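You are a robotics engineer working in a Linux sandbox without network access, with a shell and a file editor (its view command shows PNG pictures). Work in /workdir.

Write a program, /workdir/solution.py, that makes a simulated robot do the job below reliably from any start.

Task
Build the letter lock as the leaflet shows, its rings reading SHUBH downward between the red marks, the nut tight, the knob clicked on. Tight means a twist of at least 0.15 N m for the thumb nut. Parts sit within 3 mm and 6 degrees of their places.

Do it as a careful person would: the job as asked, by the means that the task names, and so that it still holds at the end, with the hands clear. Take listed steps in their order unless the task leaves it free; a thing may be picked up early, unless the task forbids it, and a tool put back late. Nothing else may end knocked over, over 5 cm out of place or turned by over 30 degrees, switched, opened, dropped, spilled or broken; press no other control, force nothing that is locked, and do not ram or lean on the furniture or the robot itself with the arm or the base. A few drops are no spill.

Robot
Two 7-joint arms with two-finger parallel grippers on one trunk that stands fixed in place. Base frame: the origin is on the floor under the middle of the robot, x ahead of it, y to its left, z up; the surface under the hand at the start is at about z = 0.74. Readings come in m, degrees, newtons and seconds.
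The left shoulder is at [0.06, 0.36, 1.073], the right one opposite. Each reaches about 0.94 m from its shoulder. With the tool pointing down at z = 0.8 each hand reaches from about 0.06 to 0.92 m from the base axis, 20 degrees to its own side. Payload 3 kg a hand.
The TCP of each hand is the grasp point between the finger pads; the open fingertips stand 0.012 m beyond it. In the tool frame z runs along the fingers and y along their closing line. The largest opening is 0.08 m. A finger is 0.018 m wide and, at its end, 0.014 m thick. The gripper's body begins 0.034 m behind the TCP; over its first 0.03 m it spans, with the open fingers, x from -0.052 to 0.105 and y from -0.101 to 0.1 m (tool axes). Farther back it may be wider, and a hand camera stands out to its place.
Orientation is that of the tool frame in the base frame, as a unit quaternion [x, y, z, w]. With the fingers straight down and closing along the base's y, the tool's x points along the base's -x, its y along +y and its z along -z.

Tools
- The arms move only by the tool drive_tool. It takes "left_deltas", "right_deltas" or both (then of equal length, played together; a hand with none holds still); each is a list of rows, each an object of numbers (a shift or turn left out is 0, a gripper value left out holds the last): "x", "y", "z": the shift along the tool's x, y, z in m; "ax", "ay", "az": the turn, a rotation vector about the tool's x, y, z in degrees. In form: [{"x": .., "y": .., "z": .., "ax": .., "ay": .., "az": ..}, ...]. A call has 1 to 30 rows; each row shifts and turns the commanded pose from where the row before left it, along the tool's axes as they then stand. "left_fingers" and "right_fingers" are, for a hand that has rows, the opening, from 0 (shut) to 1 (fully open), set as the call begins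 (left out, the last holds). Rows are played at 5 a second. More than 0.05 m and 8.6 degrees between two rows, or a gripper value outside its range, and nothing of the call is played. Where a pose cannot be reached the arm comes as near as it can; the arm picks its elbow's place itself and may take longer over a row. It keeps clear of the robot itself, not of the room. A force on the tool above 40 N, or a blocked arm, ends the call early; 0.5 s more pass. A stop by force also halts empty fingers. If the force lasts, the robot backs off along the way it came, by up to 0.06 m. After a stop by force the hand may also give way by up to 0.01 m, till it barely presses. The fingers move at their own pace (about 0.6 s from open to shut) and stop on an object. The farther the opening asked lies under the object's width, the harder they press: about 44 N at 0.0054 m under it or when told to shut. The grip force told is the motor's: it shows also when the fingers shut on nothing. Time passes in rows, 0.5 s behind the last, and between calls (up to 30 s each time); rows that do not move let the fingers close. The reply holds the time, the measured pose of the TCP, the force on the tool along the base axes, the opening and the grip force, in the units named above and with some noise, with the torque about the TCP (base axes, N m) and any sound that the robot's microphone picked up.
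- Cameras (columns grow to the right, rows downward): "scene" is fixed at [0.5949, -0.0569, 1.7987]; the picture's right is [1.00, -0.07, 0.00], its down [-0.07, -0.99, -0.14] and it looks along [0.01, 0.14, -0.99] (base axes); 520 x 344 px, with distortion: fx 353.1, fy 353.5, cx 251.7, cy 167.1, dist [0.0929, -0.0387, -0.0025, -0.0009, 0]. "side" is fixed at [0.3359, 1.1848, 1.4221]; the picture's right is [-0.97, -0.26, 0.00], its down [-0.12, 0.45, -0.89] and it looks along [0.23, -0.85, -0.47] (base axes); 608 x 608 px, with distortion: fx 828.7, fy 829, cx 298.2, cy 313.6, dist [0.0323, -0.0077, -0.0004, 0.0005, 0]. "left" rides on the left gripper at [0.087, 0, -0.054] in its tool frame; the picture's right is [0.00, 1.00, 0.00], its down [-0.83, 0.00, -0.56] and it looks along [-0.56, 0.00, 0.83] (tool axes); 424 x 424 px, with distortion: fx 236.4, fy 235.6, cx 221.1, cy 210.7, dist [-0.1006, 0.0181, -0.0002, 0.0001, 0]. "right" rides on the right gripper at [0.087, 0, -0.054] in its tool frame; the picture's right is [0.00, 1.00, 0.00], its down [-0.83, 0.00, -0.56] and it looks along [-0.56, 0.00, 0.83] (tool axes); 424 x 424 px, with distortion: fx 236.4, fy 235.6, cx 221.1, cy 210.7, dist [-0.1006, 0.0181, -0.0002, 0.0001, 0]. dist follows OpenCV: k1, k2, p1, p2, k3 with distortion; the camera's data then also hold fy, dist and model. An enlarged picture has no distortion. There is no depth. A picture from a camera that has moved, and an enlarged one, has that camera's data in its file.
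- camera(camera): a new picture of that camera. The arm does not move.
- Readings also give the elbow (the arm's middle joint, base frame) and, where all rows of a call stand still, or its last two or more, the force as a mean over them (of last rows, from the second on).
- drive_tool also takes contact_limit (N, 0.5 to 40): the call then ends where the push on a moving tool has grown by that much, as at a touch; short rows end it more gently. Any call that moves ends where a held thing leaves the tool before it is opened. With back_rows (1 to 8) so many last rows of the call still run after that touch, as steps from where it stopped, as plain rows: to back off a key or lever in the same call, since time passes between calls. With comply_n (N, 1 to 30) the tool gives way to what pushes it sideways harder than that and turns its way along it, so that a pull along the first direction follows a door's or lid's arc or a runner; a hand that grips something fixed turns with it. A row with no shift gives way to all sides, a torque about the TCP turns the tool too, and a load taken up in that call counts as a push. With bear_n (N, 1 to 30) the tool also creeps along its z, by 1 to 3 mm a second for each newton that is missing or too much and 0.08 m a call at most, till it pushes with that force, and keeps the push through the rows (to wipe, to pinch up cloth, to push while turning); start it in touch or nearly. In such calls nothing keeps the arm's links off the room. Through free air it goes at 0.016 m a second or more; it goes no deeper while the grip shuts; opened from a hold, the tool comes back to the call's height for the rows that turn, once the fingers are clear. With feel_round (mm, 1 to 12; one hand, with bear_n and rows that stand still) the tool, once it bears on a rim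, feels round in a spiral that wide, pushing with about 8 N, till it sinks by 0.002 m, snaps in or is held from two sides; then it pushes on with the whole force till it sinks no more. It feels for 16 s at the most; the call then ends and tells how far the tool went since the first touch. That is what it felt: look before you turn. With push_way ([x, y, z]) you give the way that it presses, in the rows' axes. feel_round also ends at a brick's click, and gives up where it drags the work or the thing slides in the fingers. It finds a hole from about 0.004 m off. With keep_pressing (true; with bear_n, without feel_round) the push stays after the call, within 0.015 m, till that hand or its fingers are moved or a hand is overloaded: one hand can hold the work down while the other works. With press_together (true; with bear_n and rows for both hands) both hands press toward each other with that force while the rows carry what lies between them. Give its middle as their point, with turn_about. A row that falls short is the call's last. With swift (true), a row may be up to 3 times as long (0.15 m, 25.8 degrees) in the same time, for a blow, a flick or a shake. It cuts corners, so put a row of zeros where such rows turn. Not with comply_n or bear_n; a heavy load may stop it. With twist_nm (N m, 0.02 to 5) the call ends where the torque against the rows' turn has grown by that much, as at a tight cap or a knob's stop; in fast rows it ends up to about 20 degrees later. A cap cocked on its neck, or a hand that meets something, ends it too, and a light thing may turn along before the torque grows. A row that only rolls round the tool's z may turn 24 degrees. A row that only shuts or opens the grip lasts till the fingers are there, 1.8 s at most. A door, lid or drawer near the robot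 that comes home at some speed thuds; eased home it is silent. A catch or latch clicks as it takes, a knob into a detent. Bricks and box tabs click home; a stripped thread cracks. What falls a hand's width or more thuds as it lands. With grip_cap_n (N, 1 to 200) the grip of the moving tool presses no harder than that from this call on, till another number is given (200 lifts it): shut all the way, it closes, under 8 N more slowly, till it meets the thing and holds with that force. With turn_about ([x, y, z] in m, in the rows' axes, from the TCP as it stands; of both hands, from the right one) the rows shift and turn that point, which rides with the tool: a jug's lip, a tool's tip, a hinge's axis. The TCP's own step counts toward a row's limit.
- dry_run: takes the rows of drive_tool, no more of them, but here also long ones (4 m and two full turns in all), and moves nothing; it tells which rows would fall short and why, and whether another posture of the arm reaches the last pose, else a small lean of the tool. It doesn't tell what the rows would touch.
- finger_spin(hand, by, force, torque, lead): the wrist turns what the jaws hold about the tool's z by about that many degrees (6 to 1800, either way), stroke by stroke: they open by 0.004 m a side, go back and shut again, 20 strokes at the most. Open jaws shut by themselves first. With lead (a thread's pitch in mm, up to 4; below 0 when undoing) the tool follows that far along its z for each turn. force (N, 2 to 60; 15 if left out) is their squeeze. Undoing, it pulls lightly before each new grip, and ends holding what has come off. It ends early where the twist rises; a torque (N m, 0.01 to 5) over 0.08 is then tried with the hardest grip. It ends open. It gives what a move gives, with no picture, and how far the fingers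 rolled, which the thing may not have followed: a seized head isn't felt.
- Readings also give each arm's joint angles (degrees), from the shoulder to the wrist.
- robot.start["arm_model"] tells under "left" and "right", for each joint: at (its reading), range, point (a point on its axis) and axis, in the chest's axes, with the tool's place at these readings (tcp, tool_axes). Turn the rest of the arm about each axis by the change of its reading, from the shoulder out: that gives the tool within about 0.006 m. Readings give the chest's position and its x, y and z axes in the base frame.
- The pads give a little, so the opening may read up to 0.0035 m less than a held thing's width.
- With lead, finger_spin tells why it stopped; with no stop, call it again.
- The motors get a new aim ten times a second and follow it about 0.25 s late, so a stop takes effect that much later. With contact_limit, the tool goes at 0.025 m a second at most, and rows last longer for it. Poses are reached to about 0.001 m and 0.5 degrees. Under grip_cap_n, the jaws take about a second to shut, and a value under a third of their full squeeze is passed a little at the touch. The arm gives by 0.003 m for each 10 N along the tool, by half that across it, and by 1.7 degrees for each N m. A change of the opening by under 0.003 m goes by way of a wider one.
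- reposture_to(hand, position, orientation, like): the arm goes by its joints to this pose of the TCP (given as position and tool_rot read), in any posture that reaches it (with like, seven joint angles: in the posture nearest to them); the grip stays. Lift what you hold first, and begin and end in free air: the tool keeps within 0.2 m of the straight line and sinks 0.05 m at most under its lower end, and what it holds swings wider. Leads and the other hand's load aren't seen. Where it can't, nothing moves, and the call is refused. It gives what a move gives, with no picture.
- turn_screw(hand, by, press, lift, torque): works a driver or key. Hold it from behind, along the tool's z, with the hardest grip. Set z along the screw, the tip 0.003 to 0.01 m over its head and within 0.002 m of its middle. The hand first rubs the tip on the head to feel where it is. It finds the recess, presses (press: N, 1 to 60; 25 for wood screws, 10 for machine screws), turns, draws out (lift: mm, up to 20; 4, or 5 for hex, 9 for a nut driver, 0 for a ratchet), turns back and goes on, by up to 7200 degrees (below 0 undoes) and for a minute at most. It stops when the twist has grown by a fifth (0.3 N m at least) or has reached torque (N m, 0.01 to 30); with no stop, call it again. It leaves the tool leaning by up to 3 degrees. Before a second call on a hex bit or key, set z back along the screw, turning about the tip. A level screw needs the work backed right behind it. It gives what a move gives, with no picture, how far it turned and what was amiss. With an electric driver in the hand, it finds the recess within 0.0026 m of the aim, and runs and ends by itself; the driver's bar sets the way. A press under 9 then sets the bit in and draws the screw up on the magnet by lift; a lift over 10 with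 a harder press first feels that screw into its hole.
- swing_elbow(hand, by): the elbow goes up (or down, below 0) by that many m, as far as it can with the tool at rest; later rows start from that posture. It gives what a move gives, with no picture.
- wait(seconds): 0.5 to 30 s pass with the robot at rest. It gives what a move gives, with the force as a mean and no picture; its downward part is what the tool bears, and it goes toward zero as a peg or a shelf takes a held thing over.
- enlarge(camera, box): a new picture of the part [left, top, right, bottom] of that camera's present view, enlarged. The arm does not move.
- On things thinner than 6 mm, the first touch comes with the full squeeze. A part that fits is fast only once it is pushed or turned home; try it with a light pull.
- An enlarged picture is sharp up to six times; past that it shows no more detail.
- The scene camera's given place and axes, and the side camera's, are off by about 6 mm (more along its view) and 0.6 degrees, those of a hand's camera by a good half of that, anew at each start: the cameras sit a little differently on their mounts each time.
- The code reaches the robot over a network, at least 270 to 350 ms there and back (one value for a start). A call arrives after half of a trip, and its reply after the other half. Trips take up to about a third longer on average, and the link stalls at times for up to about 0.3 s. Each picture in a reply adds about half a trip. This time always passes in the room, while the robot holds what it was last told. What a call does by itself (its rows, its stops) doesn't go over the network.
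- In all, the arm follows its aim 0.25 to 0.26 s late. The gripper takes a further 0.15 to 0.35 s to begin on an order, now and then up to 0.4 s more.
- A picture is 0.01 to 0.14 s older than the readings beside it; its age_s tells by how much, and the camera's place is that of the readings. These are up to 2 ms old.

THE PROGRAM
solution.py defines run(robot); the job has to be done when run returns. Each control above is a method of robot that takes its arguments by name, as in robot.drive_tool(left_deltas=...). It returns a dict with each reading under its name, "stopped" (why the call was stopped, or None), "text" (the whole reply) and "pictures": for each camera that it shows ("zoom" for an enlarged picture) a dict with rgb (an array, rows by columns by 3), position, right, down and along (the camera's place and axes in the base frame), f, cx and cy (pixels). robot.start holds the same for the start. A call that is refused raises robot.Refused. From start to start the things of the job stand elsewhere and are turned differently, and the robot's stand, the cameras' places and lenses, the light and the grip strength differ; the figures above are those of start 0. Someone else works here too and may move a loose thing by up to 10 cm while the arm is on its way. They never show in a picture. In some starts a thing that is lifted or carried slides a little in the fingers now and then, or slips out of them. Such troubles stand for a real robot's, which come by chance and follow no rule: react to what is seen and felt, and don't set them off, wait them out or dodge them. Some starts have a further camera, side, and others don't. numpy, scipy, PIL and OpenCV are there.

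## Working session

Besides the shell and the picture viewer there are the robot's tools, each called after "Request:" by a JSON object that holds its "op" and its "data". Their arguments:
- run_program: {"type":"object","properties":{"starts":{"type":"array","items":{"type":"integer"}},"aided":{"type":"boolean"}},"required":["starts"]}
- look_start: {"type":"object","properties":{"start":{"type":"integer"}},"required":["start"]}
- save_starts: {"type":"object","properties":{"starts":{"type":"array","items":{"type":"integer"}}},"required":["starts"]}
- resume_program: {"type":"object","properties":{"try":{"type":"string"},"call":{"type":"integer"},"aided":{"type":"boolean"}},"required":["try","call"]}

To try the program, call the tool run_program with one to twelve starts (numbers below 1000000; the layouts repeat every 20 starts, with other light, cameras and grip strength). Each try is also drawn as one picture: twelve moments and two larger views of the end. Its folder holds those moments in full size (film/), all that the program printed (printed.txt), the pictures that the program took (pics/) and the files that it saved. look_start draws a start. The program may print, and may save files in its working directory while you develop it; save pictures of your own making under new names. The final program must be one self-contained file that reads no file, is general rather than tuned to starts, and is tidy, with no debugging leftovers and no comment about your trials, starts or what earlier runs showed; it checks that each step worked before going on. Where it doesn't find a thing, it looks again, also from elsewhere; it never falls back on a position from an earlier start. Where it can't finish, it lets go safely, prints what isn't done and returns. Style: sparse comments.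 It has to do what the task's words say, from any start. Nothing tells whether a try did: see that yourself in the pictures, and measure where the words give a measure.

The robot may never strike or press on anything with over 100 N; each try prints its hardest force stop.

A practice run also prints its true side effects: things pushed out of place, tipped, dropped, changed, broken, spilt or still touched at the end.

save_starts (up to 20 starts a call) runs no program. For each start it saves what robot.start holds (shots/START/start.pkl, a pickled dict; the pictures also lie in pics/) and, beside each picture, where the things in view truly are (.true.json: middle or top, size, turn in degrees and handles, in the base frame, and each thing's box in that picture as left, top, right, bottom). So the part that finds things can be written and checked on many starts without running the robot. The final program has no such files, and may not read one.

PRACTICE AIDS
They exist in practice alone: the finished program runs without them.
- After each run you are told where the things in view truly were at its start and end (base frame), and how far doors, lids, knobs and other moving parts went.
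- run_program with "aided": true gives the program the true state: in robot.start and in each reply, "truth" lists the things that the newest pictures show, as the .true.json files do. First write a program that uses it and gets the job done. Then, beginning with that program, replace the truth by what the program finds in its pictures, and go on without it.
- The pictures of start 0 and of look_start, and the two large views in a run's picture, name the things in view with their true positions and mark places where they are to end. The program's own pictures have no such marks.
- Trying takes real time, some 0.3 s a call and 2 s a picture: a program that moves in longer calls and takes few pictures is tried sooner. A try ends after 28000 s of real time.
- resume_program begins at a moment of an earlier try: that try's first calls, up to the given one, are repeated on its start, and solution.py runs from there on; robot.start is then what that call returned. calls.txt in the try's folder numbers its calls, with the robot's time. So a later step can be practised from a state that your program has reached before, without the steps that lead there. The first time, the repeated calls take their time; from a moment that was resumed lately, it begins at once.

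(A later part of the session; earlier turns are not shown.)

```bash
cd /workdir && cat src/a_geometry.py src/b_vision.py
```

```text
"""Builds the five-ring letter lock with both arms, guided by the hand cameras and by touch."""
import cv2
import numpy as np
from scipy.optimize import least_squares
from scipy.spatial.transform import Rotation

MM = 0.001
UP = np.array([0.0, 0.0, 1.0])
TABLE_Z = 0.74
MAT_THICKNESS = 0.0185
MAT_RIM = 0.006
CLEARANCE = 0.125  # above the mat, the hands pass over everything
MAX_OPENING = 0.08


class Trouble(Exception):
    """A step did not work out."""


def turn(axis, degrees):
    return Rotation.from_euler(axis, degrees, degrees=True).as_matrix()


def pose(place=(0, 0, 0), axes=np.eye(3)):
    frame = np.eye(4)
    frame[:3, :3], frame[:3, 3] = axes, place
    return frame


def shifted(frame, by):
    return pose(frame[:3, 3] + by, frame[:3, :3])


def apply(frame, points):
    return np.asarray(points) @ frame[:3, :3].T + frame[:3, 3]


def unit(v):
    return v / np.linalg.norm(v, axis=-1, keepdims=True)


def wrap(degrees):
    return (degrees + 180) % 360 - 180


def bearing(v):
    return np.degrees(np.arctan2(v[1], v[0]))


def angle_between(a, b):
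    return np.degrees(np.arccos(np.clip(np.sum(unit(a) * unit(b), axis=-1), -1, 1)))


def gap(a, b):
    return float(np.hypot(a[0] - b[0], a[1] - b[1]))


def rotation_vector(axes):
    return Rotation.from_matrix(axes).as_rotvec(degrees=True)


def rotation(vector):
    return Rotation.from_rotvec(vector, degrees=True).as_matrix()


def tool_axes(yaw, lean):
    """Fingers down, then leaned toward the camera's side and turned about the vertical."""
    return turn("z", yaw) @ turn("y", 180 + lean)


def circle(radius, height, count, start=0.0, end=360.0):
    a = np.radians(start + (end - start) * (np.arange(count) + 0.5) / count)
    return np.c_[radius * np.cos(a), radius * np.sin(a), np.full(count, height)]


def hand_boxes(opening):
    """Lower and upper corners of the boxes that cover a hand, in the tool frame."""
    w = opening / 2 / MM
    boxes = [[(-9, w, -6), (9, w + 14, 12)], [(-9, -w - 14, -6), (9, -w, 12)],
             [(-10, w + 8, -34), (10, w + 25, -6)], [(-10, -w - 25, -34), (10, -w - 8, -6)],
             [(-18, -102, -55), (18, 102, -34)], [(-27, -102, -117), (27, 102, -55)],
             [(-52, -17, -84), (-29, 17, -47)], [(77, -14, -83), (109, 14, -49)],
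             [(27, -6, -98), (80, 6, -72)], [(-45, -90, -215), (45, 90, -110)]]
    return np.array(boxes) * MM


def box_corners(boxes):
    pick = np.array([(i, j, k) for i in (0, 1) for j in (0, 1) for k in (0, 1)])
    return boxes[:, pick, [0, 1, 2]].reshape(-1, 3)


def box_distance(boxes, points):
    """Distance of each point from each box, as an array of boxes by points."""
    outside = np.maximum(boxes[:, None, 0] - points, points - boxes[:, None, 1])
    return np.linalg.norm(np.maximum(outside, 0), axis=2) + np.minimum(outside.max(axis=2), 0)


class Picture:
    """An enlarged hand-camera picture, with the camera's pose corrected for its mounting."""

    def __init__(self, data, mounting):
        self.rgb = data["rgb"]
        self.focal, self.centre = data["f"], np.array([data["cx"], data["cy"]])
        axes = Rotation.from_matrix(np.c_[data["right"], data["down"], data["along"]]).as_matrix()
        self.nominal = pose(data["position"], axes)
        self.mount(mounting)
        smooth = cv2.GaussianBlur(np.sqrt(self.rgb.astype(np.float32)) * 16, (0, 0), 1.0)
        self.gx, self.gy = cv2.Sobel(smooth, -1, 1, 0) / 8, cv2.Sobel(smooth, -1, 0, 1) / 8
        xx, xy, yy = (self.gx ** 2).sum(2), (self.gx * self.gy).sum(2), (self.gy ** 2).sum(2)
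        self.floor = max(1.5, 2.5 * float(np.sqrt(np.median(xx + yy))))
        self.grain = np.dstack([xx - yy, 2 * xy]) / (xx + yy + self.floor ** 2)[..., None]

    def mount(self, mounting):
        self.frame = self.nominal @ mounting
        self.eye = self.frame[:3, 3]

    def project(self, points):
        local = (points - self.eye) @ self.frame[:3, :3]
        return self.focal * local[..., :2] / local[..., 2:] + self.centre

    def ground(self, pixels, z):
        flat = (np.asarray(pixels) - self.centre) / self.focal
        rays = np.concatenate([flat, np.ones_like(flat[..., :1])], axis=-1) @ self.frame[:3, :3].T
        return self.eye + rays * (z - self.eye[2]) / rays[..., 2:]

    def shows(self, pixels, margin=2):
        return np.all((pixels > margin) & (pixels < np.array(self.rgb.shape[1::-1]) - 1 - margin), axis=-1)

    @staticmethod
    def sample(image, pixels):
        return cv2.remap(image, pixels.astype(np.float32), None, cv2.INTER_LINEAR)

    def colour(self, points):
        return np.median(self.sample(self.rgb, self.project(points)[None])[0], axis=0)

    def trace(self, frame, edges):
        """Pixels and image normals of a shape's edge points."""
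        points, tangents = edges[:, :3], edges[:, 3:6]
        pixels = self.project(apply(frame, points))
        along = unit(self.project(apply(frame, points + 1e-4 * tangents)) - pixels)
        return pixels, np.c_[-along[:, 1], along[:, 0]]

    def support(self, pixels, normals, slack):
        """For each point, how clearly an edge of the right direction runs within slack pixels of it (0 to 1)."""
        found, strength = self.nearest_edges(pixels, normals, 2 * slack)
        aligned = np.sum(self.sample(self.grain, found[None])[0] * doubled(normals), axis=1)
        near = np.exp(-np.sum((found - pixels) ** 2, axis=1) / (2 * slack ** 2))
        return np.maximum(aligned, 0) * np.sqrt(strength) * near

    def match(self, pixels, normals, reach):
        """Edge support of a traced shape for each shift of up to reach pixels."""
        low = np.floor(pixels.min(axis=0)).astype(int)
        spots = np.round(pixels - low).astype(int)
        size = spots.max(axis=0) + 1
        template = np.zeros((size[1], size[0], 2), np.float32)
        np.add.at(template, (spots[:, 1], spots[:, 0]), doubled(normals))
        offset = np.float32([[1, 0, reach - low[0]], [0, 1, reach - low[1]]])
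        window = cv2.warpAffine(self.grain, offset, tuple(int(v) for v in size + 2 * reach))
        return cv2.matchTemplate(cv2.GaussianBlur(window, (0, 0), 0.8), template, cv2.TM_CCORR) / len(pixels)

    def nearest_edges(self, pixels, normals, reach):
        steps = np.arange(-reach - 1, reach + 1.01, 0.25)
        line = pixels[:, None] + steps[:, None] * normals[:, None]
        slope = np.linalg.norm(self.sample(self.gx, line) * normals[:, 0, None, None]
                               + self.sample(self.gy, line) * normals[:, 1, None, None], axis=2)
        slope = cv2.GaussianBlur(slope, (9, 1), 2.0)
        peaks = np.zeros_like(slope)
        peaks[:, 1:-1] = slope[:, 1:-1] * ((slope[:, 1:-1] >= slope[:, 2:]) & (slope[:, 1:-1] > slope[:, :-2]))
        best = (peaks * np.exp(-(steps / reach) ** 2)).argmax(axis=1)
        strength = peaks[np.arange(len(best)), best] ** 2
        return pixels + steps[best, None] * normals, strength / (strength + 4 * self.floor ** 2)


def doubled(normals):
    return np.c_[normals[:, 0] ** 2 - normals[:, 1] ** 2, 2 * normals[:, 0] * normals[:, 1]]


def arc(radius, height, sharpness, x=0.0, start=0.0, end=360.0):
    points = circle(radius, height, int((16 + 3 * radius) * (end - start) / 360), start, end)
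    return np.c_[(points + [x, 0, 0]) * MM, unit(np.cross(UP, points)), np.full(len(points), sharpness)]


def line(start, end, count, sharpness=0.6):
    points = start + np.outer((np.arange(count) + 0.5) / max(count, 1), end - start)
    return np.c_[points * MM, np.tile(np.r_[unit(end - start), sharpness], (count, 1))]


class Turned:
    """A solid of revolution, from its half section in mm; corners that show as edges come with their sharpness."""

    def __init__(self, *section):
        self.section = np.array([corner[:2] for corner in section], float)
        self.rims = [corner for corner in section if corner[2:]]
        self.radius, self.height = self.section.max(axis=0) * MM
        self.solid = np.zeros((1100, 300), np.uint8)
        cv2.fillPoly(self.solid, [np.round(self.section * 10).astype(np.int32) + [0, 20]], 1)
        self.solid = cv2.erode(self.solid, np.ones((3, 3), np.uint8))
        outline = [a + (b - a) * share for a, b in zip(self.section, self.section[1:])
                   for share in np.linspace(0, 1, int(np.linalg.norm(b - a) / 6) + 2)[1:]]
        self.cloud = np.vstack([circle(r, z, int(1 + 1.2 * r)) for r, z in outline]) * MM

    def hides(self, points, eye):
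        steps = np.geomspace(0.3, 60, 50)[:, None]
        way = points[:, None] / MM + unit(eye - points)[:, None] * steps
        r = np.clip(np.hypot(way[..., 0], way[..., 1]) * 10 + 0.5, 0, 299).astype(int)
        z = np.clip(way[..., 2] * 10 + 20.5, 0, 1099).astype(int)
        return self.solid[z, r].any(axis=1)

    def edges(self, eye):
        """Rows of point, tangent and sharpness for the rims and outlines that the eye sees."""
        edges = [arc(r, z, sharpness) for r, z, sharpness in self.rims]
        distance, height = np.hypot(eye[0], eye[1]) / MM + 1e-6, eye[2] / MM
        for start, end in zip(self.section, self.section[1:]):
            dr, dz = end - start
            if dz <= 0 or abs(dz * start[0] + dr * (height - start[1])) >= dz * distance:
                continue
            half = np.degrees(np.arccos((dz * start[0] + dr * (height - start[1])) / (dz * distance)))
            count = int(np.hypot(dr, dz) * min(1, distance / abs(height - start[1] + 1e-6)) / 1.5)
            for side in (-half, half):
                axes = turn("z", bearing(eye) + side)
                edges.append(line(axes @ [start[0], 0, start[1]], axes @ [end[0], 0, end[1]], count))
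        edges = np.vstack(edges)
        return edges[~self.hides(edges[:, :3], eye)]


class Plate:
    """The keyhole-shaped plate: origin under its disc, x toward the bar's hole, optionally with the spindle."""
    radius, height, span = 0.024, 0.008, 0.046

    def __init__(self, post=None):
        self.post = post
        self.top = np.vstack([arc(23.7, 8, 1, 0, 37, 323), arc(13.7, 8, 1, 46, -90, 90), arc(4.9, 8, 1, 46)]
                             + [line(np.array([20, y, 8]), np.array([46, y, 8]), 14, 1) for y in (-13.7, 13.7)]
                             + ([] if post else [arc(4.9, 8, 1)]))
        self.cloud = np.vstack([self.top[::2, :3], self.top[::2, :3] * [1, 1, 0]]
                               + ([post.cloud + self.height * UP] if post else []))

    def edges(self, eye):
        if not self.post:
            return self.top
        foot = self.height * UP
        return np.vstack([self.top[~self.post.hides(self.top[:, :3] - foot, eye - foot)],
                          self.post.edges(eye - foot) + np.r_[foot, 0, 0, 0, 0]])


SPINDLE = Turned((0, 0), (4, 0), (4, 87.3), (3, 89, 1), (0, 89))
TIP = Turned((0, 0), (4, 0), (4, 6.3, 1), (2.9, 8, 1), (0, 8))
SHAPES = {
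    "base": Plate(SPINDLE),
    "plate": Plate(),
    "ring": Turned((11.3, 0), (22, 0), (22, 9.7), (21.4, 10.4, 0.3), (11.3, 10.4, 1)),
    "hub": Turned((4.3, 0), (16, 0), (16, 1.4, 1), (11, 1.4), (11, 9.4), (9.8, 12.4, 1), (4.3, 12.4, 1)),
    "spacer": Turned((5.1, 0), (13, 0), (12.9, 7.5, 0.4), (12.4, 8), (4.35, 8, 1), (4.35, 0.75)),
    "nut": Turned((0, 0), (15, 0), (15, 11.5, 1), (8, 16.3), (0, 18)),
    "knob": Turned((0, 0), (8.5, 0), (8.5, 12, 1), (5.5, 15), (8.5, 19.5, 1), (5.5, 24.7), (0, 26.4)),
    "bar": Turned((0, 0), (4, 0), (4, 7), (6.5, 7), (6.5, 77, 1), (4, 77), (4, 94.3), (2.7, 96, 1), (0, 96)),
}


def visible_edges(picture, shape, frame, hidden=None):
    edges = shape.edges(apply(np.linalg.inv(frame), picture.eye))
    points = apply(frame, edges[:, :3])
    return edges[picture.shows(picture.project(points)) & ~(hidden(points) if hidden else np.False_)]


def nudged(frame, change):
    """The frame shifted (mm) and turned about its origin (degrees), along the base axes."""
    return pose(frame[:3, 3] + change[:3] * MM, rotation(change[3:]) @ frame[:3, :3])


class EdgeMatch:
    """A shape's edge points, each paired with the nearest edge in a picture."""

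    def __init__(self, picture, edges, pixels, normals, window):
        self.picture, self.points, self.normals = picture, edges[:, :3], normals
        self.found, strength = picture.nearest_edges(pixels, normals, window)
        self.weights = strength * edges[:, 6]

    def misfit(self, frame):
        return ((self.picture.project(apply(frame, self.points)) - self.found) * self.normals).sum(1) * self.weights


def fit_shape(pictures, shape, guess, freedom, reach=0.0, hidden=None):
    """Fits a shape to the edges in the pictures and returns its frame and edge support.

    Each row of freedom is one way in which the frame may change, as large as is plausible;
    reach is how far off sideways the guess may be.
    """
    freedom = np.array(freedom, float)
    change = np.zeros(len(freedom))
    for step, window in enumerate((5, 4, 3, 2, 2)):
        frame, seen = nudged(guess, change @ freedom), []
        for picture in pictures:
            edges = visible_edges(picture, shape, frame, hidden)
            if len(edges) < 12:
                return guess, 0.0
            pixels, normals = picture.trace(frame, edges)
            if reach and step == 0:
                pixels = pixels + best_shift(picture, pixels, normals, frame, reach)
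            seen.append(EdgeMatch(picture, edges, pixels, normals, window))

        def misfit(trial):
            moved = nudged(guess, trial @ freedom)
            return np.concatenate([match.misfit(moved) for match in seen] + [trial])

        change = least_squares(misfit, change, loss="soft_l1", f_scale=0.7, max_nfev=12).x
    frame = nudged(guess, change @ freedom)
    return frame, min(edge_support(picture, shape, frame, hidden) for picture in pictures)


def best_shift(picture, pixels, normals, frame, reach):
    reach = int(reach * picture.focal / np.linalg.norm(frame[:3, 3] - picture.eye)) + 1
    scores = picture.match(pixels, normals, reach)
    return np.array(np.unravel_index(scores.argmax(), scores.shape))[::-1] - reach


def edge_support(picture, shape, frame, hidden=None):
    edges = visible_edges(picture, shape, frame, hidden)
    if len(edges) < 12:
        return 0.0
    slack = max(0.6, 0.25 * MM * picture.focal / np.linalg.norm(frame[:3, 3] - picture.eye))
    return float(picture.support(*picture.trace(frame, edges), slack).mean())


def fit_mounting(pictures, shape, guess, mounting):
    """Finds how a camera sits on its hand from several views of one part lying still."""
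    known = np.r_[mounting[:3, 3] / MM, rotation_vector(mounting[:3, :3]), 0, 0, 0]
    spread = np.array([4, 4, 8, 0.4, 0.4, 0.4, 30, 30, 10])

    def arrange(trial):
        for picture in pictures:
            picture.mount(nudged(np.eye(4), trial[:6]))
        return shifted(guess, trial[6:] * MM)

    for step, window in enumerate((5, 4, 3, 2, 2)):
        frame, seen = arrange(known), []
        for picture in pictures:
            edges = visible_edges(picture, shape, frame)
            if len(edges) < 12:
                return mounting, guess, 0.0
            pixels, normals = picture.trace(frame, edges)
            if step < 3:
                pixels = pixels + best_shift(picture, pixels, normals, frame, (0.018, 0.004, 0.002)[step])
            seen.append(EdgeMatch(picture, edges, pixels, normals, window))

        def misfit(trial):
            moved = arrange(trial)
            return np.concatenate([match.misfit(moved) for match in seen] + [3 * trial / spread])

        known = least_squares(misfit, known, loss="soft_l1", f_scale=2.0, x_scale=spread, max_nfev=25).x
    frame = arrange(known)
    return nudged(np.eye(4), known[:6]), frame, min(edge_support(picture, shape, frame) for picture in pictures)
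```

```bash
cd /workdir && cat src/bb_parts.py src/c_arm.py src/d_bench.py
```

```text
SLIDE = [(4, 0, 0, 0, 0, 0), (0, 4, 0, 0, 0, 0)]
RISE = [(0, 0, 1, 0, 0, 0)]
SPIN = [(0, 0, 0, 0, 0, 3)]
DISC = Turned((0, 0), (23.7, 0), (23.7, 8, 1), (0, 8))
# Metal of each part, with the radius and height (mm) of a circle on which it shows.
FACES = {"plate": ("brass", 18, 8), "ring": ("brass", 16, 10), "hub": ("steel", 7, 12), "bar": ("steel", 1.5, 96),
         "spacer": ("copper", 9, 8), "nut": ("brass", 10, 15), "knob": ("brass", 4, 24)}
STANDS = {"base": 0.006, "plate": 0.0085, "bar": 0.0048}
# The letters round a ring, anticlockwise from above, as strokes in mm.
LETTERS = {
    "U": [(-2.5, 8), (-2.5, 3.5), (-1.8, 2.1), (0, 1.7), (1.8, 2.1), (2.5, 3.5), (2.5, 8)],
    "D": [(-2.5, 1.7), (-2.5, 7.9), (0.3, 7.9), (2.2, 6.9), (2.9, 4.8), (2.2, 2.7), (0.3, 1.7), (-2.5, 1.7)],
    "B": [(-2.5, 4.9), (1.2, 4.9), (2.4, 5.7), (2.4, 7.1), (1.2, 7.9), (-2.5, 7.9), (-2.5, 1.7), (1.4, 1.7),
          (2.8, 2.5), (2.8, 4), (1.2, 4.9)],
    "L": [(-1.9, 8), (-1.9, 1.7), (2.5, 1.7)],
    "S": [(2.3, 6.9), (1.5, 7.8), (0, 8), (-1.7, 7.7), (-2.3, 6.6), (-1.6, 5.4), (1.7, 4.3), (2.5, 3.1), (1.8, 1.9),
          (0, 1.6), (-1.8, 1.9), (-2.5, 3)],
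    "A": [(-2.8, 1.5), (0, 8), (2.8, 1.5), (2, 3.5), (-2, 3.5)],
    "H": [(-2.5, 8), (-2.5, 1.6), (-2.5, 4.9), (2.5, 4.9), (2.5, 8), (2.5, 1.6)],
    "K": [(-2.6, 8), (-2.6, 1.6), (-2.6, 4), (2.4, 8), (-0.7, 5.3), (2.7, 1.6)],
}


class Part:
    def __init__(self, kind, frame, support=1.0):
        self.kind, self.frame, self.support, self.shape = kind, frame, support, SHAPES[kind]
        self.whole = 1.0
        self.spin = SPIN if isinstance(self.shape, Plate) else []
        self.size = 0.043 if self.spin else max(self.shape.radius, self.shape.height / 2)

    @property
    def middle(self):
        return apply(self.frame, [0.018 if self.spin else 0, 0, self.shape.height / 2])

    @property
    def cloud(self):
        return apply(self.frame, self.shape.cloud)

    def overlaps(self, other):
        return (np.linalg.norm(self.cloud[:, :2] - other.middle[:2], axis=1).min() < 0.6 * other.shape.radius
                or gap(self.middle, other.middle) < 0.7 * (self.shape.radius + other.shape.radius))


def purpleness(rgb):
    """About 0.5 for brass, 1 for steel, copper and wood and 1.6 for the mat, in warm and in cold light."""
    r, g, b = np.moveaxis(np.asarray(rgb, float) + 1, -1, 0)
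    return r * b / g ** 2


def is_mat(rgb):
    return (purpleness(rgb) > 1.28) & (rgb[..., 2] > 0.72 * rgb[..., 1]) & (rgb[..., 0] > 1.25 * rgb[..., 1])


def shows_metal(picture, part):
    metal, radius, height = FACES[part.kind]
    rgb = picture.colour(apply(part.frame, circle(radius, height, 24) * MM))
    purple, pale = purpleness(rgb), (rgb[2] + 1.0) / (rgb[0] + 1.0)
    glare = rgb[0] > 200 and rgb[1] > 175
    return glare or {"brass": purple < 0.8, "steel": 0.8 < purple < 1.25 and pale > 0.6,
                     "copper": 0.75 < purple < 1.5 and pale < 0.55}[metal]


def likely_spots(picture, shape, z, axes=np.eye(3), blocks=4):
    """Frames at which the shape's edges stand out in the picture, best first."""
    size = picture.rgb.shape[0] / blocks
    reach, middle, found = int(size / 2) + 3, axes @ (shape.height / 2 * UP), []
    for block in np.ndindex(blocks, blocks):
        pixel = (np.array(block) + 0.5) * size
        frame = pose(picture.ground(pixel, z + middle[2]) - middle, axes)
        scores = picture.match(*picture.trace(frame, shape.edges(apply(np.linalg.inv(frame), picture.eye))), reach)
        for row, column in np.argwhere((scores > 0.25) & (scores == cv2.dilate(scores, np.ones((15, 15), np.uint8)))):
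            place = picture.ground(pixel + [column - reach, row - reach], z + middle[2]) - middle
            found.append((scores[row, column], pose(place, axes)))
    return [frame for _, frame in sorted(found, key=lambda spot: -spot[0])[:80]]


def find_parts(picture, kinds, levels, allowed):
    """The upright parts of these kinds that stand in the picture at one of the levels, in allowed places."""
    found = []
    for kind in kinds:
        shape, height, fitted = SHAPES[kind], FACES[kind][2] * MM, []
        for level in (levels[0] + STANDS.get(kind, 0), levels[1]):
            tried = []
            for frame in likely_spots(picture, DISC if kind == "plate" else shape, level, blocks=6 if kind == "bar" else 4):
                part = Part(kind, frame)
                if (len(tried) >= 12 or any(gap(frame[:3, 3], place) < 0.008 for place in tried) or not allowed(part)
                        or any(other.overlaps(part) for other in found) or not (kind == "bar" or shows_metal(picture, part))):
                    continue
                tried.append(frame[:3, 3])
                if part.spin:
                    frame = max((frame @ pose(axes=turn("z", a)) for a in range(0, 360, 4)),
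                                key=lambda turned: edge_support(picture, shape, turned))
                frame, support = fit_shape([picture], shape, frame, SLIDE + RISE + part.spin, reach=0.003)
                face = picture.ground(picture.project(frame[:3, 3] + height * UP), level + height)
                if support > 0.42 and shows_metal(picture, Part(kind, frame)):
                    fitted.append(Part(kind, pose([*face[:2], level], frame[:3, :3]), support))
        found += distinct(fitted)
    for part in found:
        part.whole = picture.shows(picture.project(part.cloud)).mean()
    return [part for part in found if part.whole > 0.6]


def distinct(parts):
    kept = []
    for part in sorted(parts, key=lambda part: -part.support * part.whole * part.size ** 0.25):
        if not any(other.overlaps(part) for other in kept):
            kept.append(part)
    return kept


def letter_band():
    """The letters as they lie round a ring: two columns a degree from the middle of the first, six rows a mm."""
    band = np.zeros((240, 2880), np.uint8)
    for slot, strokes in enumerate(LETTERS.values()):
        corners = np.array(strokes) * [8 * np.degrees(1 / 22), -24] + [180 + 360 * slot, 240]
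        cv2.polylines(band, [np.round(corners).astype(np.int32)], False, 255, 31)
    band = cv2.resize(band, (720, 60), interpolation=cv2.INTER_AREA).astype(np.float32)
    return np.roll(cv2.GaussianBlur(band, (0, 0), 1.2), -45, axis=1)


def read_ring(picture, frame):
    """The bearing of the ring's first letter, or None if the letters do not read clearly and upright."""
    facing = bearing(picture.eye - frame[:3, 3])
    angles = np.radians(facing + np.arange(-140, 141) / 2)
    band = np.tile(letter_band()[8:54], 2)[:, :720 + len(angles) - 1]
    scores = []
    for lift in (-0.35, -0.05, 0.25, 0.55, 0.85):
        points = np.stack([np.c_[22.25 * np.cos(angles), 22.25 * np.sin(angles), np.full(len(angles), height + lift)]
                           for height in (59.5 - np.arange(8, 54)) / 6])
        seen = picture.sample(picture.rgb, picture.project(points * MM + frame[:3, 3])).mean(axis=2) + 1
        paper = cv2.blur(cv2.dilate(seen, np.ones((1, 41), np.uint8)), (41, 9))
        scores.append(cv2.matchTemplate(band, (1 - seen / paper).astype(np.float32), cv2.TM_CCOEFF_NORMED)[0])
    scores = np.max(scores, axis=0)
    best = scores.argmax()
    note("read", scores[best], scores[best] - np.roll(scores, -best)[30:-30].max())  #D
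    if scores[best] > 0.65 and scores[best] > np.roll(scores, -best)[30:-30].max() + 0.07:
        return wrap(facing - (best + 140) / 2)
    return None


class Chain:
    """One arm's kinematics, for many poses at once."""

    def __init__(self, start, side):
        model = start["arm_model"][side]
        chest = pose(start["chest position"], np.array(start["chest axes"]).T)
        self.zero = np.array(model["at"])
        self.low, self.high = np.array(model["range"]).T
        self.points = apply(chest, np.array(model["point"]))
        self.axes = unit(np.array(model["axis"]) @ chest[:3, :3].T)
        self.tool = chest @ pose(model["tcp"], Rotation.from_matrix(np.array(model["tool_axes"]).T).as_matrix())

    def forward(self, joints):
        frames, points, axes = np.tile(np.eye(4), (len(joints), 1, 1)), [], []
        for point, axis, angles in zip(self.points, self.axes, (joints - self.zero).T):
            points.append(frames[:, :3, :3] @ point + frames[:, :3, 3])
            axes.append(frames[:, :3, :3] @ axis)
            link = np.tile(np.eye(4), (len(joints), 1, 1))
            link[:, :3, :3] = rotation(np.outer(angles, axis))
            link[:, :3, 3] = point - link[:, :3, :3] @ point
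            frames = frames @ link
        return frames @ self.tool, np.stack(points, axis=1), np.stack(axes, axis=1)

    def inverse(self, goals):
        """Elbow-up joint angles for the goals, and their strain: under 1 is well within reach."""
        goals = np.array(goals)
        joints = np.tile([0.0, 30, 0, 100, 0, 50, 0], (len(goals), 1))
        frames, points, axes = self.forward(joints)
        swing = bearing((goals[:, :3, 3] - self.points[0]).T) - bearing((frames[:, :3, 3] - self.points[0]).T)
        roll = bearing(goals[:, :3, 1].T) - bearing(frames[:, :3, 1].T) - swing
        middle = (self.low[6] + self.high[6]) / 2
        joints[:, 0] = wrap(swing * np.sign(axes[:, 0, 2]))
        joints[:, 6] = wrap(roll * np.sign(axes[:, 6, 2]) - middle) + middle
        low = np.maximum(self.low, [-180, -180, 0, 30, -180, 0, -360])
        high = np.minimum(self.high, [180, 180, 0, 180, 180, 180, 360])
        for _ in range(25):
            frames, points, axes = self.forward(joints)
            twist = np.radians(rotation_vector(goals[:, :3, :3] @ frames[:, :3, :3].transpose(0, 2, 1)))
            error = np.c_[goals[:, :3, 3] - frames[:, :3, 3], 0.3 * twist]
            jacobian = np.concatenate([np.cross(axes, frames[:, None, :3, 3] - points), 0.3 * axes], axis=2)
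            jacobian[:, 2] = 0
            normal = jacobian @ jacobian.transpose(0, 2, 1) + 1e-4 * np.eye(7)
            step = np.degrees(np.linalg.solve(normal, jacobian @ error[..., None]))[..., 0]
            joints = np.clip(joints + step / np.maximum(1, np.abs(step).max(axis=1, keepdims=True) / 20), low, high)
        to_limit = np.minimum(joints - self.low, self.high - joints).min(axis=1)
        strain = np.max([(80 - joints[:, 3]) / 35, (40 - joints[:, 5]) / 22, (25 - to_limit) / 18,
                         3 * np.linalg.norm(error, axis=1) / MM], axis=0)
        return joints, np.maximum(strain, 0)


class Arm:
    CAMERA = pose([0.087, 0, -0.054], turn("y", -34.3) @ turn("z", 90))
    CORNERS = box_corners(hand_boxes(MAX_OPENING))

    def __init__(self, robot, side):
        self.robot, self.side = robot, side
        self.chain = Chain(robot.start, side)
        self.lens = robot.start["pictures"][side]
        self.mounting = np.eye(4)
        self.reply = robot.start
        self.aim = self.pose
        self.home = pose([0.42, 0.46 if side == "left" else -0.46, 1.05], tool_axes(0, 0))
        self.held, self.trim = None, np.zeros(3)

    def reading(self, name):
        return np.array(self.reply[f"{self.side}_{name}"])

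    @property
    def pose(self):
        return pose(self.reading("position"), Rotation.from_quat(self.reading("tool_rot")).as_matrix())

    @property
    def opening(self):
        return float(self.reading("opening"))

    @property
    def camera(self):
        return self.CAMERA @ self.mounting

    def follow(self, frames, opening=None, rest=0, step=0.04, swing=7.5, **options):
        """Drives the tool through the frames and returns why it was stopped, if it was."""
        path = [self.aim]
        for frame in frames:
            start = path[-1]
            shift, twist = frame[:3, 3] - start[:3, 3], rotation_vector(frame[:3, :3] @ start[:3, :3].T)
            count = int(max(np.linalg.norm(shift) / step, np.linalg.norm(twist) / swing)) + 1
            path += [pose(start[:3, 3] + shift * share, rotation(twist * share) @ start[:3, :3])
                     for share in np.arange(1, count + 1) / count]
        path += path[-1:] * rest
        rows = []
        for start, end in zip(path, path[1:]):
            change = np.linalg.inv(start) @ end
            values = np.r_[change[:3, 3], rotation_vector(change[:3, :3])]
            rows.append(dict(zip(("x", "y", "z", "ax", "ay", "az"), values.round(6).tolist())))
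        if opening is not None:
            options[f"{self.side}_fingers"] = float(np.clip(opening / MAX_OPENING, 0, 1))
        for first in range(0, len(rows), 30):
            self.reply = self.robot.drive_tool(**{f"{self.side}_deltas": rows[first:first + 30]}, **options)
            if self.reply["stopped"]:
                self.aim = self.nearest_on(path[first:first + 31])
                break
        else:
            self.aim = path[-1]
        if self.off(self.aim) > 0.004:
            self.aim = self.pose
        return self.reply["stopped"]

    def off(self, frame):
        """How far the tool is from a frame, a degree counting as 4 mm."""
        miss = np.linalg.inv(frame) @ self.pose
        return max(np.linalg.norm(miss[:3, 3]), 4 * MM * np.linalg.norm(rotation_vector(miss[:3, :3])))

    def nearest_on(self, path):
        """Where a stop has left the commanded pose: on the path, as far along as the tool got."""
        if np.allclose(path[0][:3, :3], path[-1][:3, :3], atol=1e-4):
            places = np.vstack([np.linspace(a[:3, 3], b[:3, 3], 50) for a, b in zip(path, path[1:])])
            return pose(places[np.linalg.norm(places - self.pose[:3, 3], axis=1).argmin()], path[0][:3, :3])
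        return self.pose

    def move(self, frames, **options):
        stopped = self.follow(frames, **options)
        if stopped:
            raise Trouble(f"the {self.side} arm was stopped: {stopped}")

    def steer(self, tool, heights, step, limit):
        """Goes from height to height over the tool frame, making up each time for the joints' error."""
        for height in heights:
            if self.follow([shifted(tool, height * UP + self.trim)], step=step, contact_limit=limit):
                return False
            self.trim = np.clip(self.trim + 0.7 * ((tool - self.pose)[:3, 3] + height * UP), -0.003, 0.003)
            note("  steer", height / MM, (self.pose - tool)[:3, 3] / MM, self.reading("ft_force"), self.trim / MM, self.reading("joint angles").round())  #D
        return True

    def set_fingers(self, opening):
        self.move([], opening=opening, rest=6)

    def raised(self, frame, floor):
        """The frame lifted till the hand and its load are above the floor."""
        lowest = apply(frame, np.vstack([self.CORNERS] + ([self.held.cloud] if self.held else [])))[:, 2].min()
        return shifted(frame, max(0.0, floor - lowest) * UP)

    def travel(self, goal, floor, opening=None):
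        """Goes up, and along an easy way for the joints to the goal or the point over it that clears the floor."""
        start, goal, self.trim = self.raised(self.aim, floor), self.raised(goal, floor), np.zeros(3)
        if start[2, 3] > self.aim[2, 3] + 0.003:
            self.move([start], step=0.025)
        joints = self.chain.inverse([start, goal])[0]
        shares = np.linspace(0, 1, int(np.abs(joints[1] - joints[0]).max() / 5) + 2)
        model = self.chain.forward(joints[0] + np.outer(shares, joints[1] - joints[0]))[0]
        ends = np.array([np.r_[(want[:3, 3] - got[:3, 3]) / MM, rotation_vector(want[:3, :3] @ got[:3, :3].T)]
                         for want, got in ((start, model[0]), (goal, model[-1]))])
        path = [self.raised(nudged(frame, [1 - share, share] @ ends), floor) for frame, share in zip(model, shares)]
        self.move(path[1:], opening=opening, rest=1)
        if np.linalg.norm(self.aim - goal) > 1e-6:
            self.move([goal], rest=1)
        if np.linalg.norm(self.pose[:3, 3] - goal[:3, 3]) > 0.006:
            raise Trouble(f"the {self.side} arm did not get to its place")

    def look(self, place, half):
        """An enlarged picture of what lies within half of the place."""
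        local = apply(np.linalg.inv(self.pose @ self.camera), place)
        flat = local[:2] / local[2] + max(half / local[2], 0.14) * np.array([[-1, -1], [1, 1], [-1, 1], [1, -1]])
        square = np.sum(flat ** 2, axis=1, keepdims=True)
        k1, k2 = self.lens["dist"][:2]
        pixels = self.lens["f"] * flat * (1 + k1 * square + k2 * square ** 2) + [self.lens["cx"], self.lens["cy"]]
        box = np.clip([pixels.min(axis=0), pixels.max(axis=0)], 0, np.array(self.lens["rgb"].shape[1::-1]) - 1)
        if np.min(box[1] - box[0]) < 20:
            raise Trouble("the place is out of the camera's view")
        data = self.robot.enlarge(camera=self.side, box=[int(v) for v in box.ravel()])["pictures"]["zoom"]
        return Picture(data, self.mounting)

    def viewpoint(self, place, distance, yaw, lean, rise=0.0):
        """The tool frame that shows the place rise degrees above the middle of the camera's view."""
        camera = pose(axes=tool_axes(yaw, lean)) @ self.camera
        sight = camera[:3, :3] @ turn("x", rise) @ UP
        return pose(place - distance * sight - camera[:3, 3], tool_axes(yaw, lean)), sight

    def best_viewpoint(self, place, distance, wanted=-UP, rise=0.0, yaws=range(-120, 121, 15)):
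        views = [self.viewpoint(place, distance, yaw, lean, rise) for yaw in yaws for lean in range(-20, 41, 10)]
        frames, sights = (np.array(column) for column in zip(*views))
        strain = self.chain.inverse(frames)[1]
        cost = (angle_between(sights, wanted) + 0.05 * angle_between(frames[:, :3, 1], self.aim[:3, 1])
                + 10 * np.minimum(strain, 50) + 500 * (strain > 1))
        return frames[cost.argmin()]


def grid(half_x, half_y, z, step=0.006):
    return np.array([(x, y, z) for x in np.linspace(-half_x, half_x, int(2 * half_x / step) + 2)
                     for y in np.linspace(-half_y, half_y, int(2 * half_y / step) + 2)])


class Bench:
    """What is known of the mat and of the things on it."""
    NEST = grid(0.058, 0.04, 0.0085) + [0.018, 0, 0]
    HOLDERS = {"bar": grid(0.017, 0.017, 0.007), "plate": grid(0.04, 0.02, 0) + [0.018, 0, 0]}

    def __init__(self):
        self.mat_z = TABLE_Z + MAT_THICKNESS
        self.mat, self.mat_half = None, None
        self.base = None
        self.loose, self.built, self.holders = [], [], {}

    @property
    def floor(self):
        return self.mat_z + CLEARANCE

    @property
    def levels(self):
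        return [self.mat_z, self.mat_z - MAT_THICKNESS]

    def find_mat(self, pictures):
        step, corner = 0.003, np.array([0.3, -0.75])
        places = np.dstack([*(np.indices((270, 500)) * step + corner[:, None, None]), np.full((270, 500), self.mat_z)])
        mask = np.zeros(places.shape[:2], np.uint8)
        for picture in pictures:
            pixels = picture.project(places)
            mask |= picture.shows(pixels) & is_mat(picture.sample(cv2.blur(picture.rgb, (5, 5)), pixels))
        _, labels, stats, _ = cv2.connectedComponentsWithStats(cv2.morphologyEx(mask, cv2.MORPH_OPEN, np.ones((5, 5))))
        if len(stats) < 2 or stats[1:, cv2.CC_STAT_AREA].max() * step ** 2 < 0.05:
            raise Trouble("the mat was not found")
        cells = np.argwhere(labels == 1 + stats[1:, cv2.CC_STAT_AREA].argmax()) * step + corner
        skew = (cv2.minAreaRect(cells.astype(np.float32))[2] + 45) % 90 - 45
        axes = turn("z", skew)
        low, high = np.percentile(cells @ axes[:2, :2], [0.3, 99.7], axis=0)
        self.mat, self.mat_half = pose(axes @ np.r_[(low + high) / 2, 0], axes), (high - low) / 2 + MAT_RIM

    def inside_mat(self, points):
        return (self.mat_half - np.abs(apply(np.linalg.inv(self.mat), points)[..., :2])).min(axis=-1)

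    def level(self, points):
        return np.where(self.inside_mat(points) > 0, *self.levels)

    def before_leaflet(self, points):
        """Distance from the plane in which the leaflet leans back behind the mat."""
        local = apply(np.linalg.inv(self.mat), points) - [self.mat_half[0] + 0.046, 0, self.levels[1]]
        return local @ [-np.cos(np.radians(30)), 0, np.sin(np.radians(30))]

    def allows(self, part):
        foot = part.frame[:3, 3]
        on_mat = foot[2] > np.mean(self.levels)
        return (self.inside_mat(foot) * (1 if on_mat else -1) > -0.008 and self.before_leaflet(foot) > 0
                and not (self.base and gap(part.middle, self.base.middle) < 0.045))

    def update(self, picture, kinds):
        """Takes over the parts that the picture shows and forgets those that it should show."""
        found = find_parts(picture, kinds, self.levels, self.allows)
        self.loose = found + [old for old in self.loose
                              if not picture.shows(picture.project(old.cloud), 8).all()
                              and not any(new.overlaps(old) for new in found)]
        return found

    def obstacles(self, ignored):
        rim = grid(*self.mat_half, self.mat_z)
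        rim = rim[np.isclose(np.abs(rim[:, :2]), self.mat_half).any(axis=1)]
        clouds = [part.cloud for part in self.loose + self.built + [self.base] if part is not ignored]
        return np.vstack(clouds + list(self.holders.values()) + [apply(self.mat, rim), apply(self.base.frame, self.NEST)])

    def clearance(self, tools, opening, ignored=None):
        """How far the hand keeps from everything at each tool frame; the fingertips may come close from above."""
        boxes, points = hand_boxes(opening), self.obstacles(ignored)
        points = points[np.linalg.norm(points - tools[0][:3, 3], axis=1) < 0.16]
        corners, tips, room = box_corners(boxes), np.arange(8 * len(boxes)) < 16, []
        for tool in tools:
            placed = apply(tool, corners)
            distances = box_distance(boxes, apply(np.linalg.inv(tool), points[points[:, 2] > placed[:, 2].min() - 0.0005]))
            room.append(min(distances.min(initial=1), self.before_leaflet(placed).min(),
                            (placed[:, 2] - self.level(placed) + 0.02 * tips).min()))
        return np.array(room)

    def free_spots(self, part):
        """Frames on the mat with room round them, the roomiest near the lock first."""
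        points = self.obstacles(part)
        spots = apply(self.mat, grid(*(self.mat_half - 0.04), self.mat_z, 0.02))
        room = np.array([np.linalg.norm(points[:, :2] - spot[:2], axis=1).min() for spot in spots])
        room -= np.linalg.norm(part.shape.cloud[:, :2], axis=1).max()
        merit = np.minimum(room, 0.045) - 0.1 * np.linalg.norm(spots - self.base.frame[:3, 3] + [0.1, 0, 0], axis=1)
        chosen = []
        for index in np.argsort(-merit):
            if room[index] > 0.015 and all(gap(spots[index], other) > 0.05 for other in chosen):
                chosen.append(spots[index])
        return [pose(spot) for spot in chosen[:10]]
```

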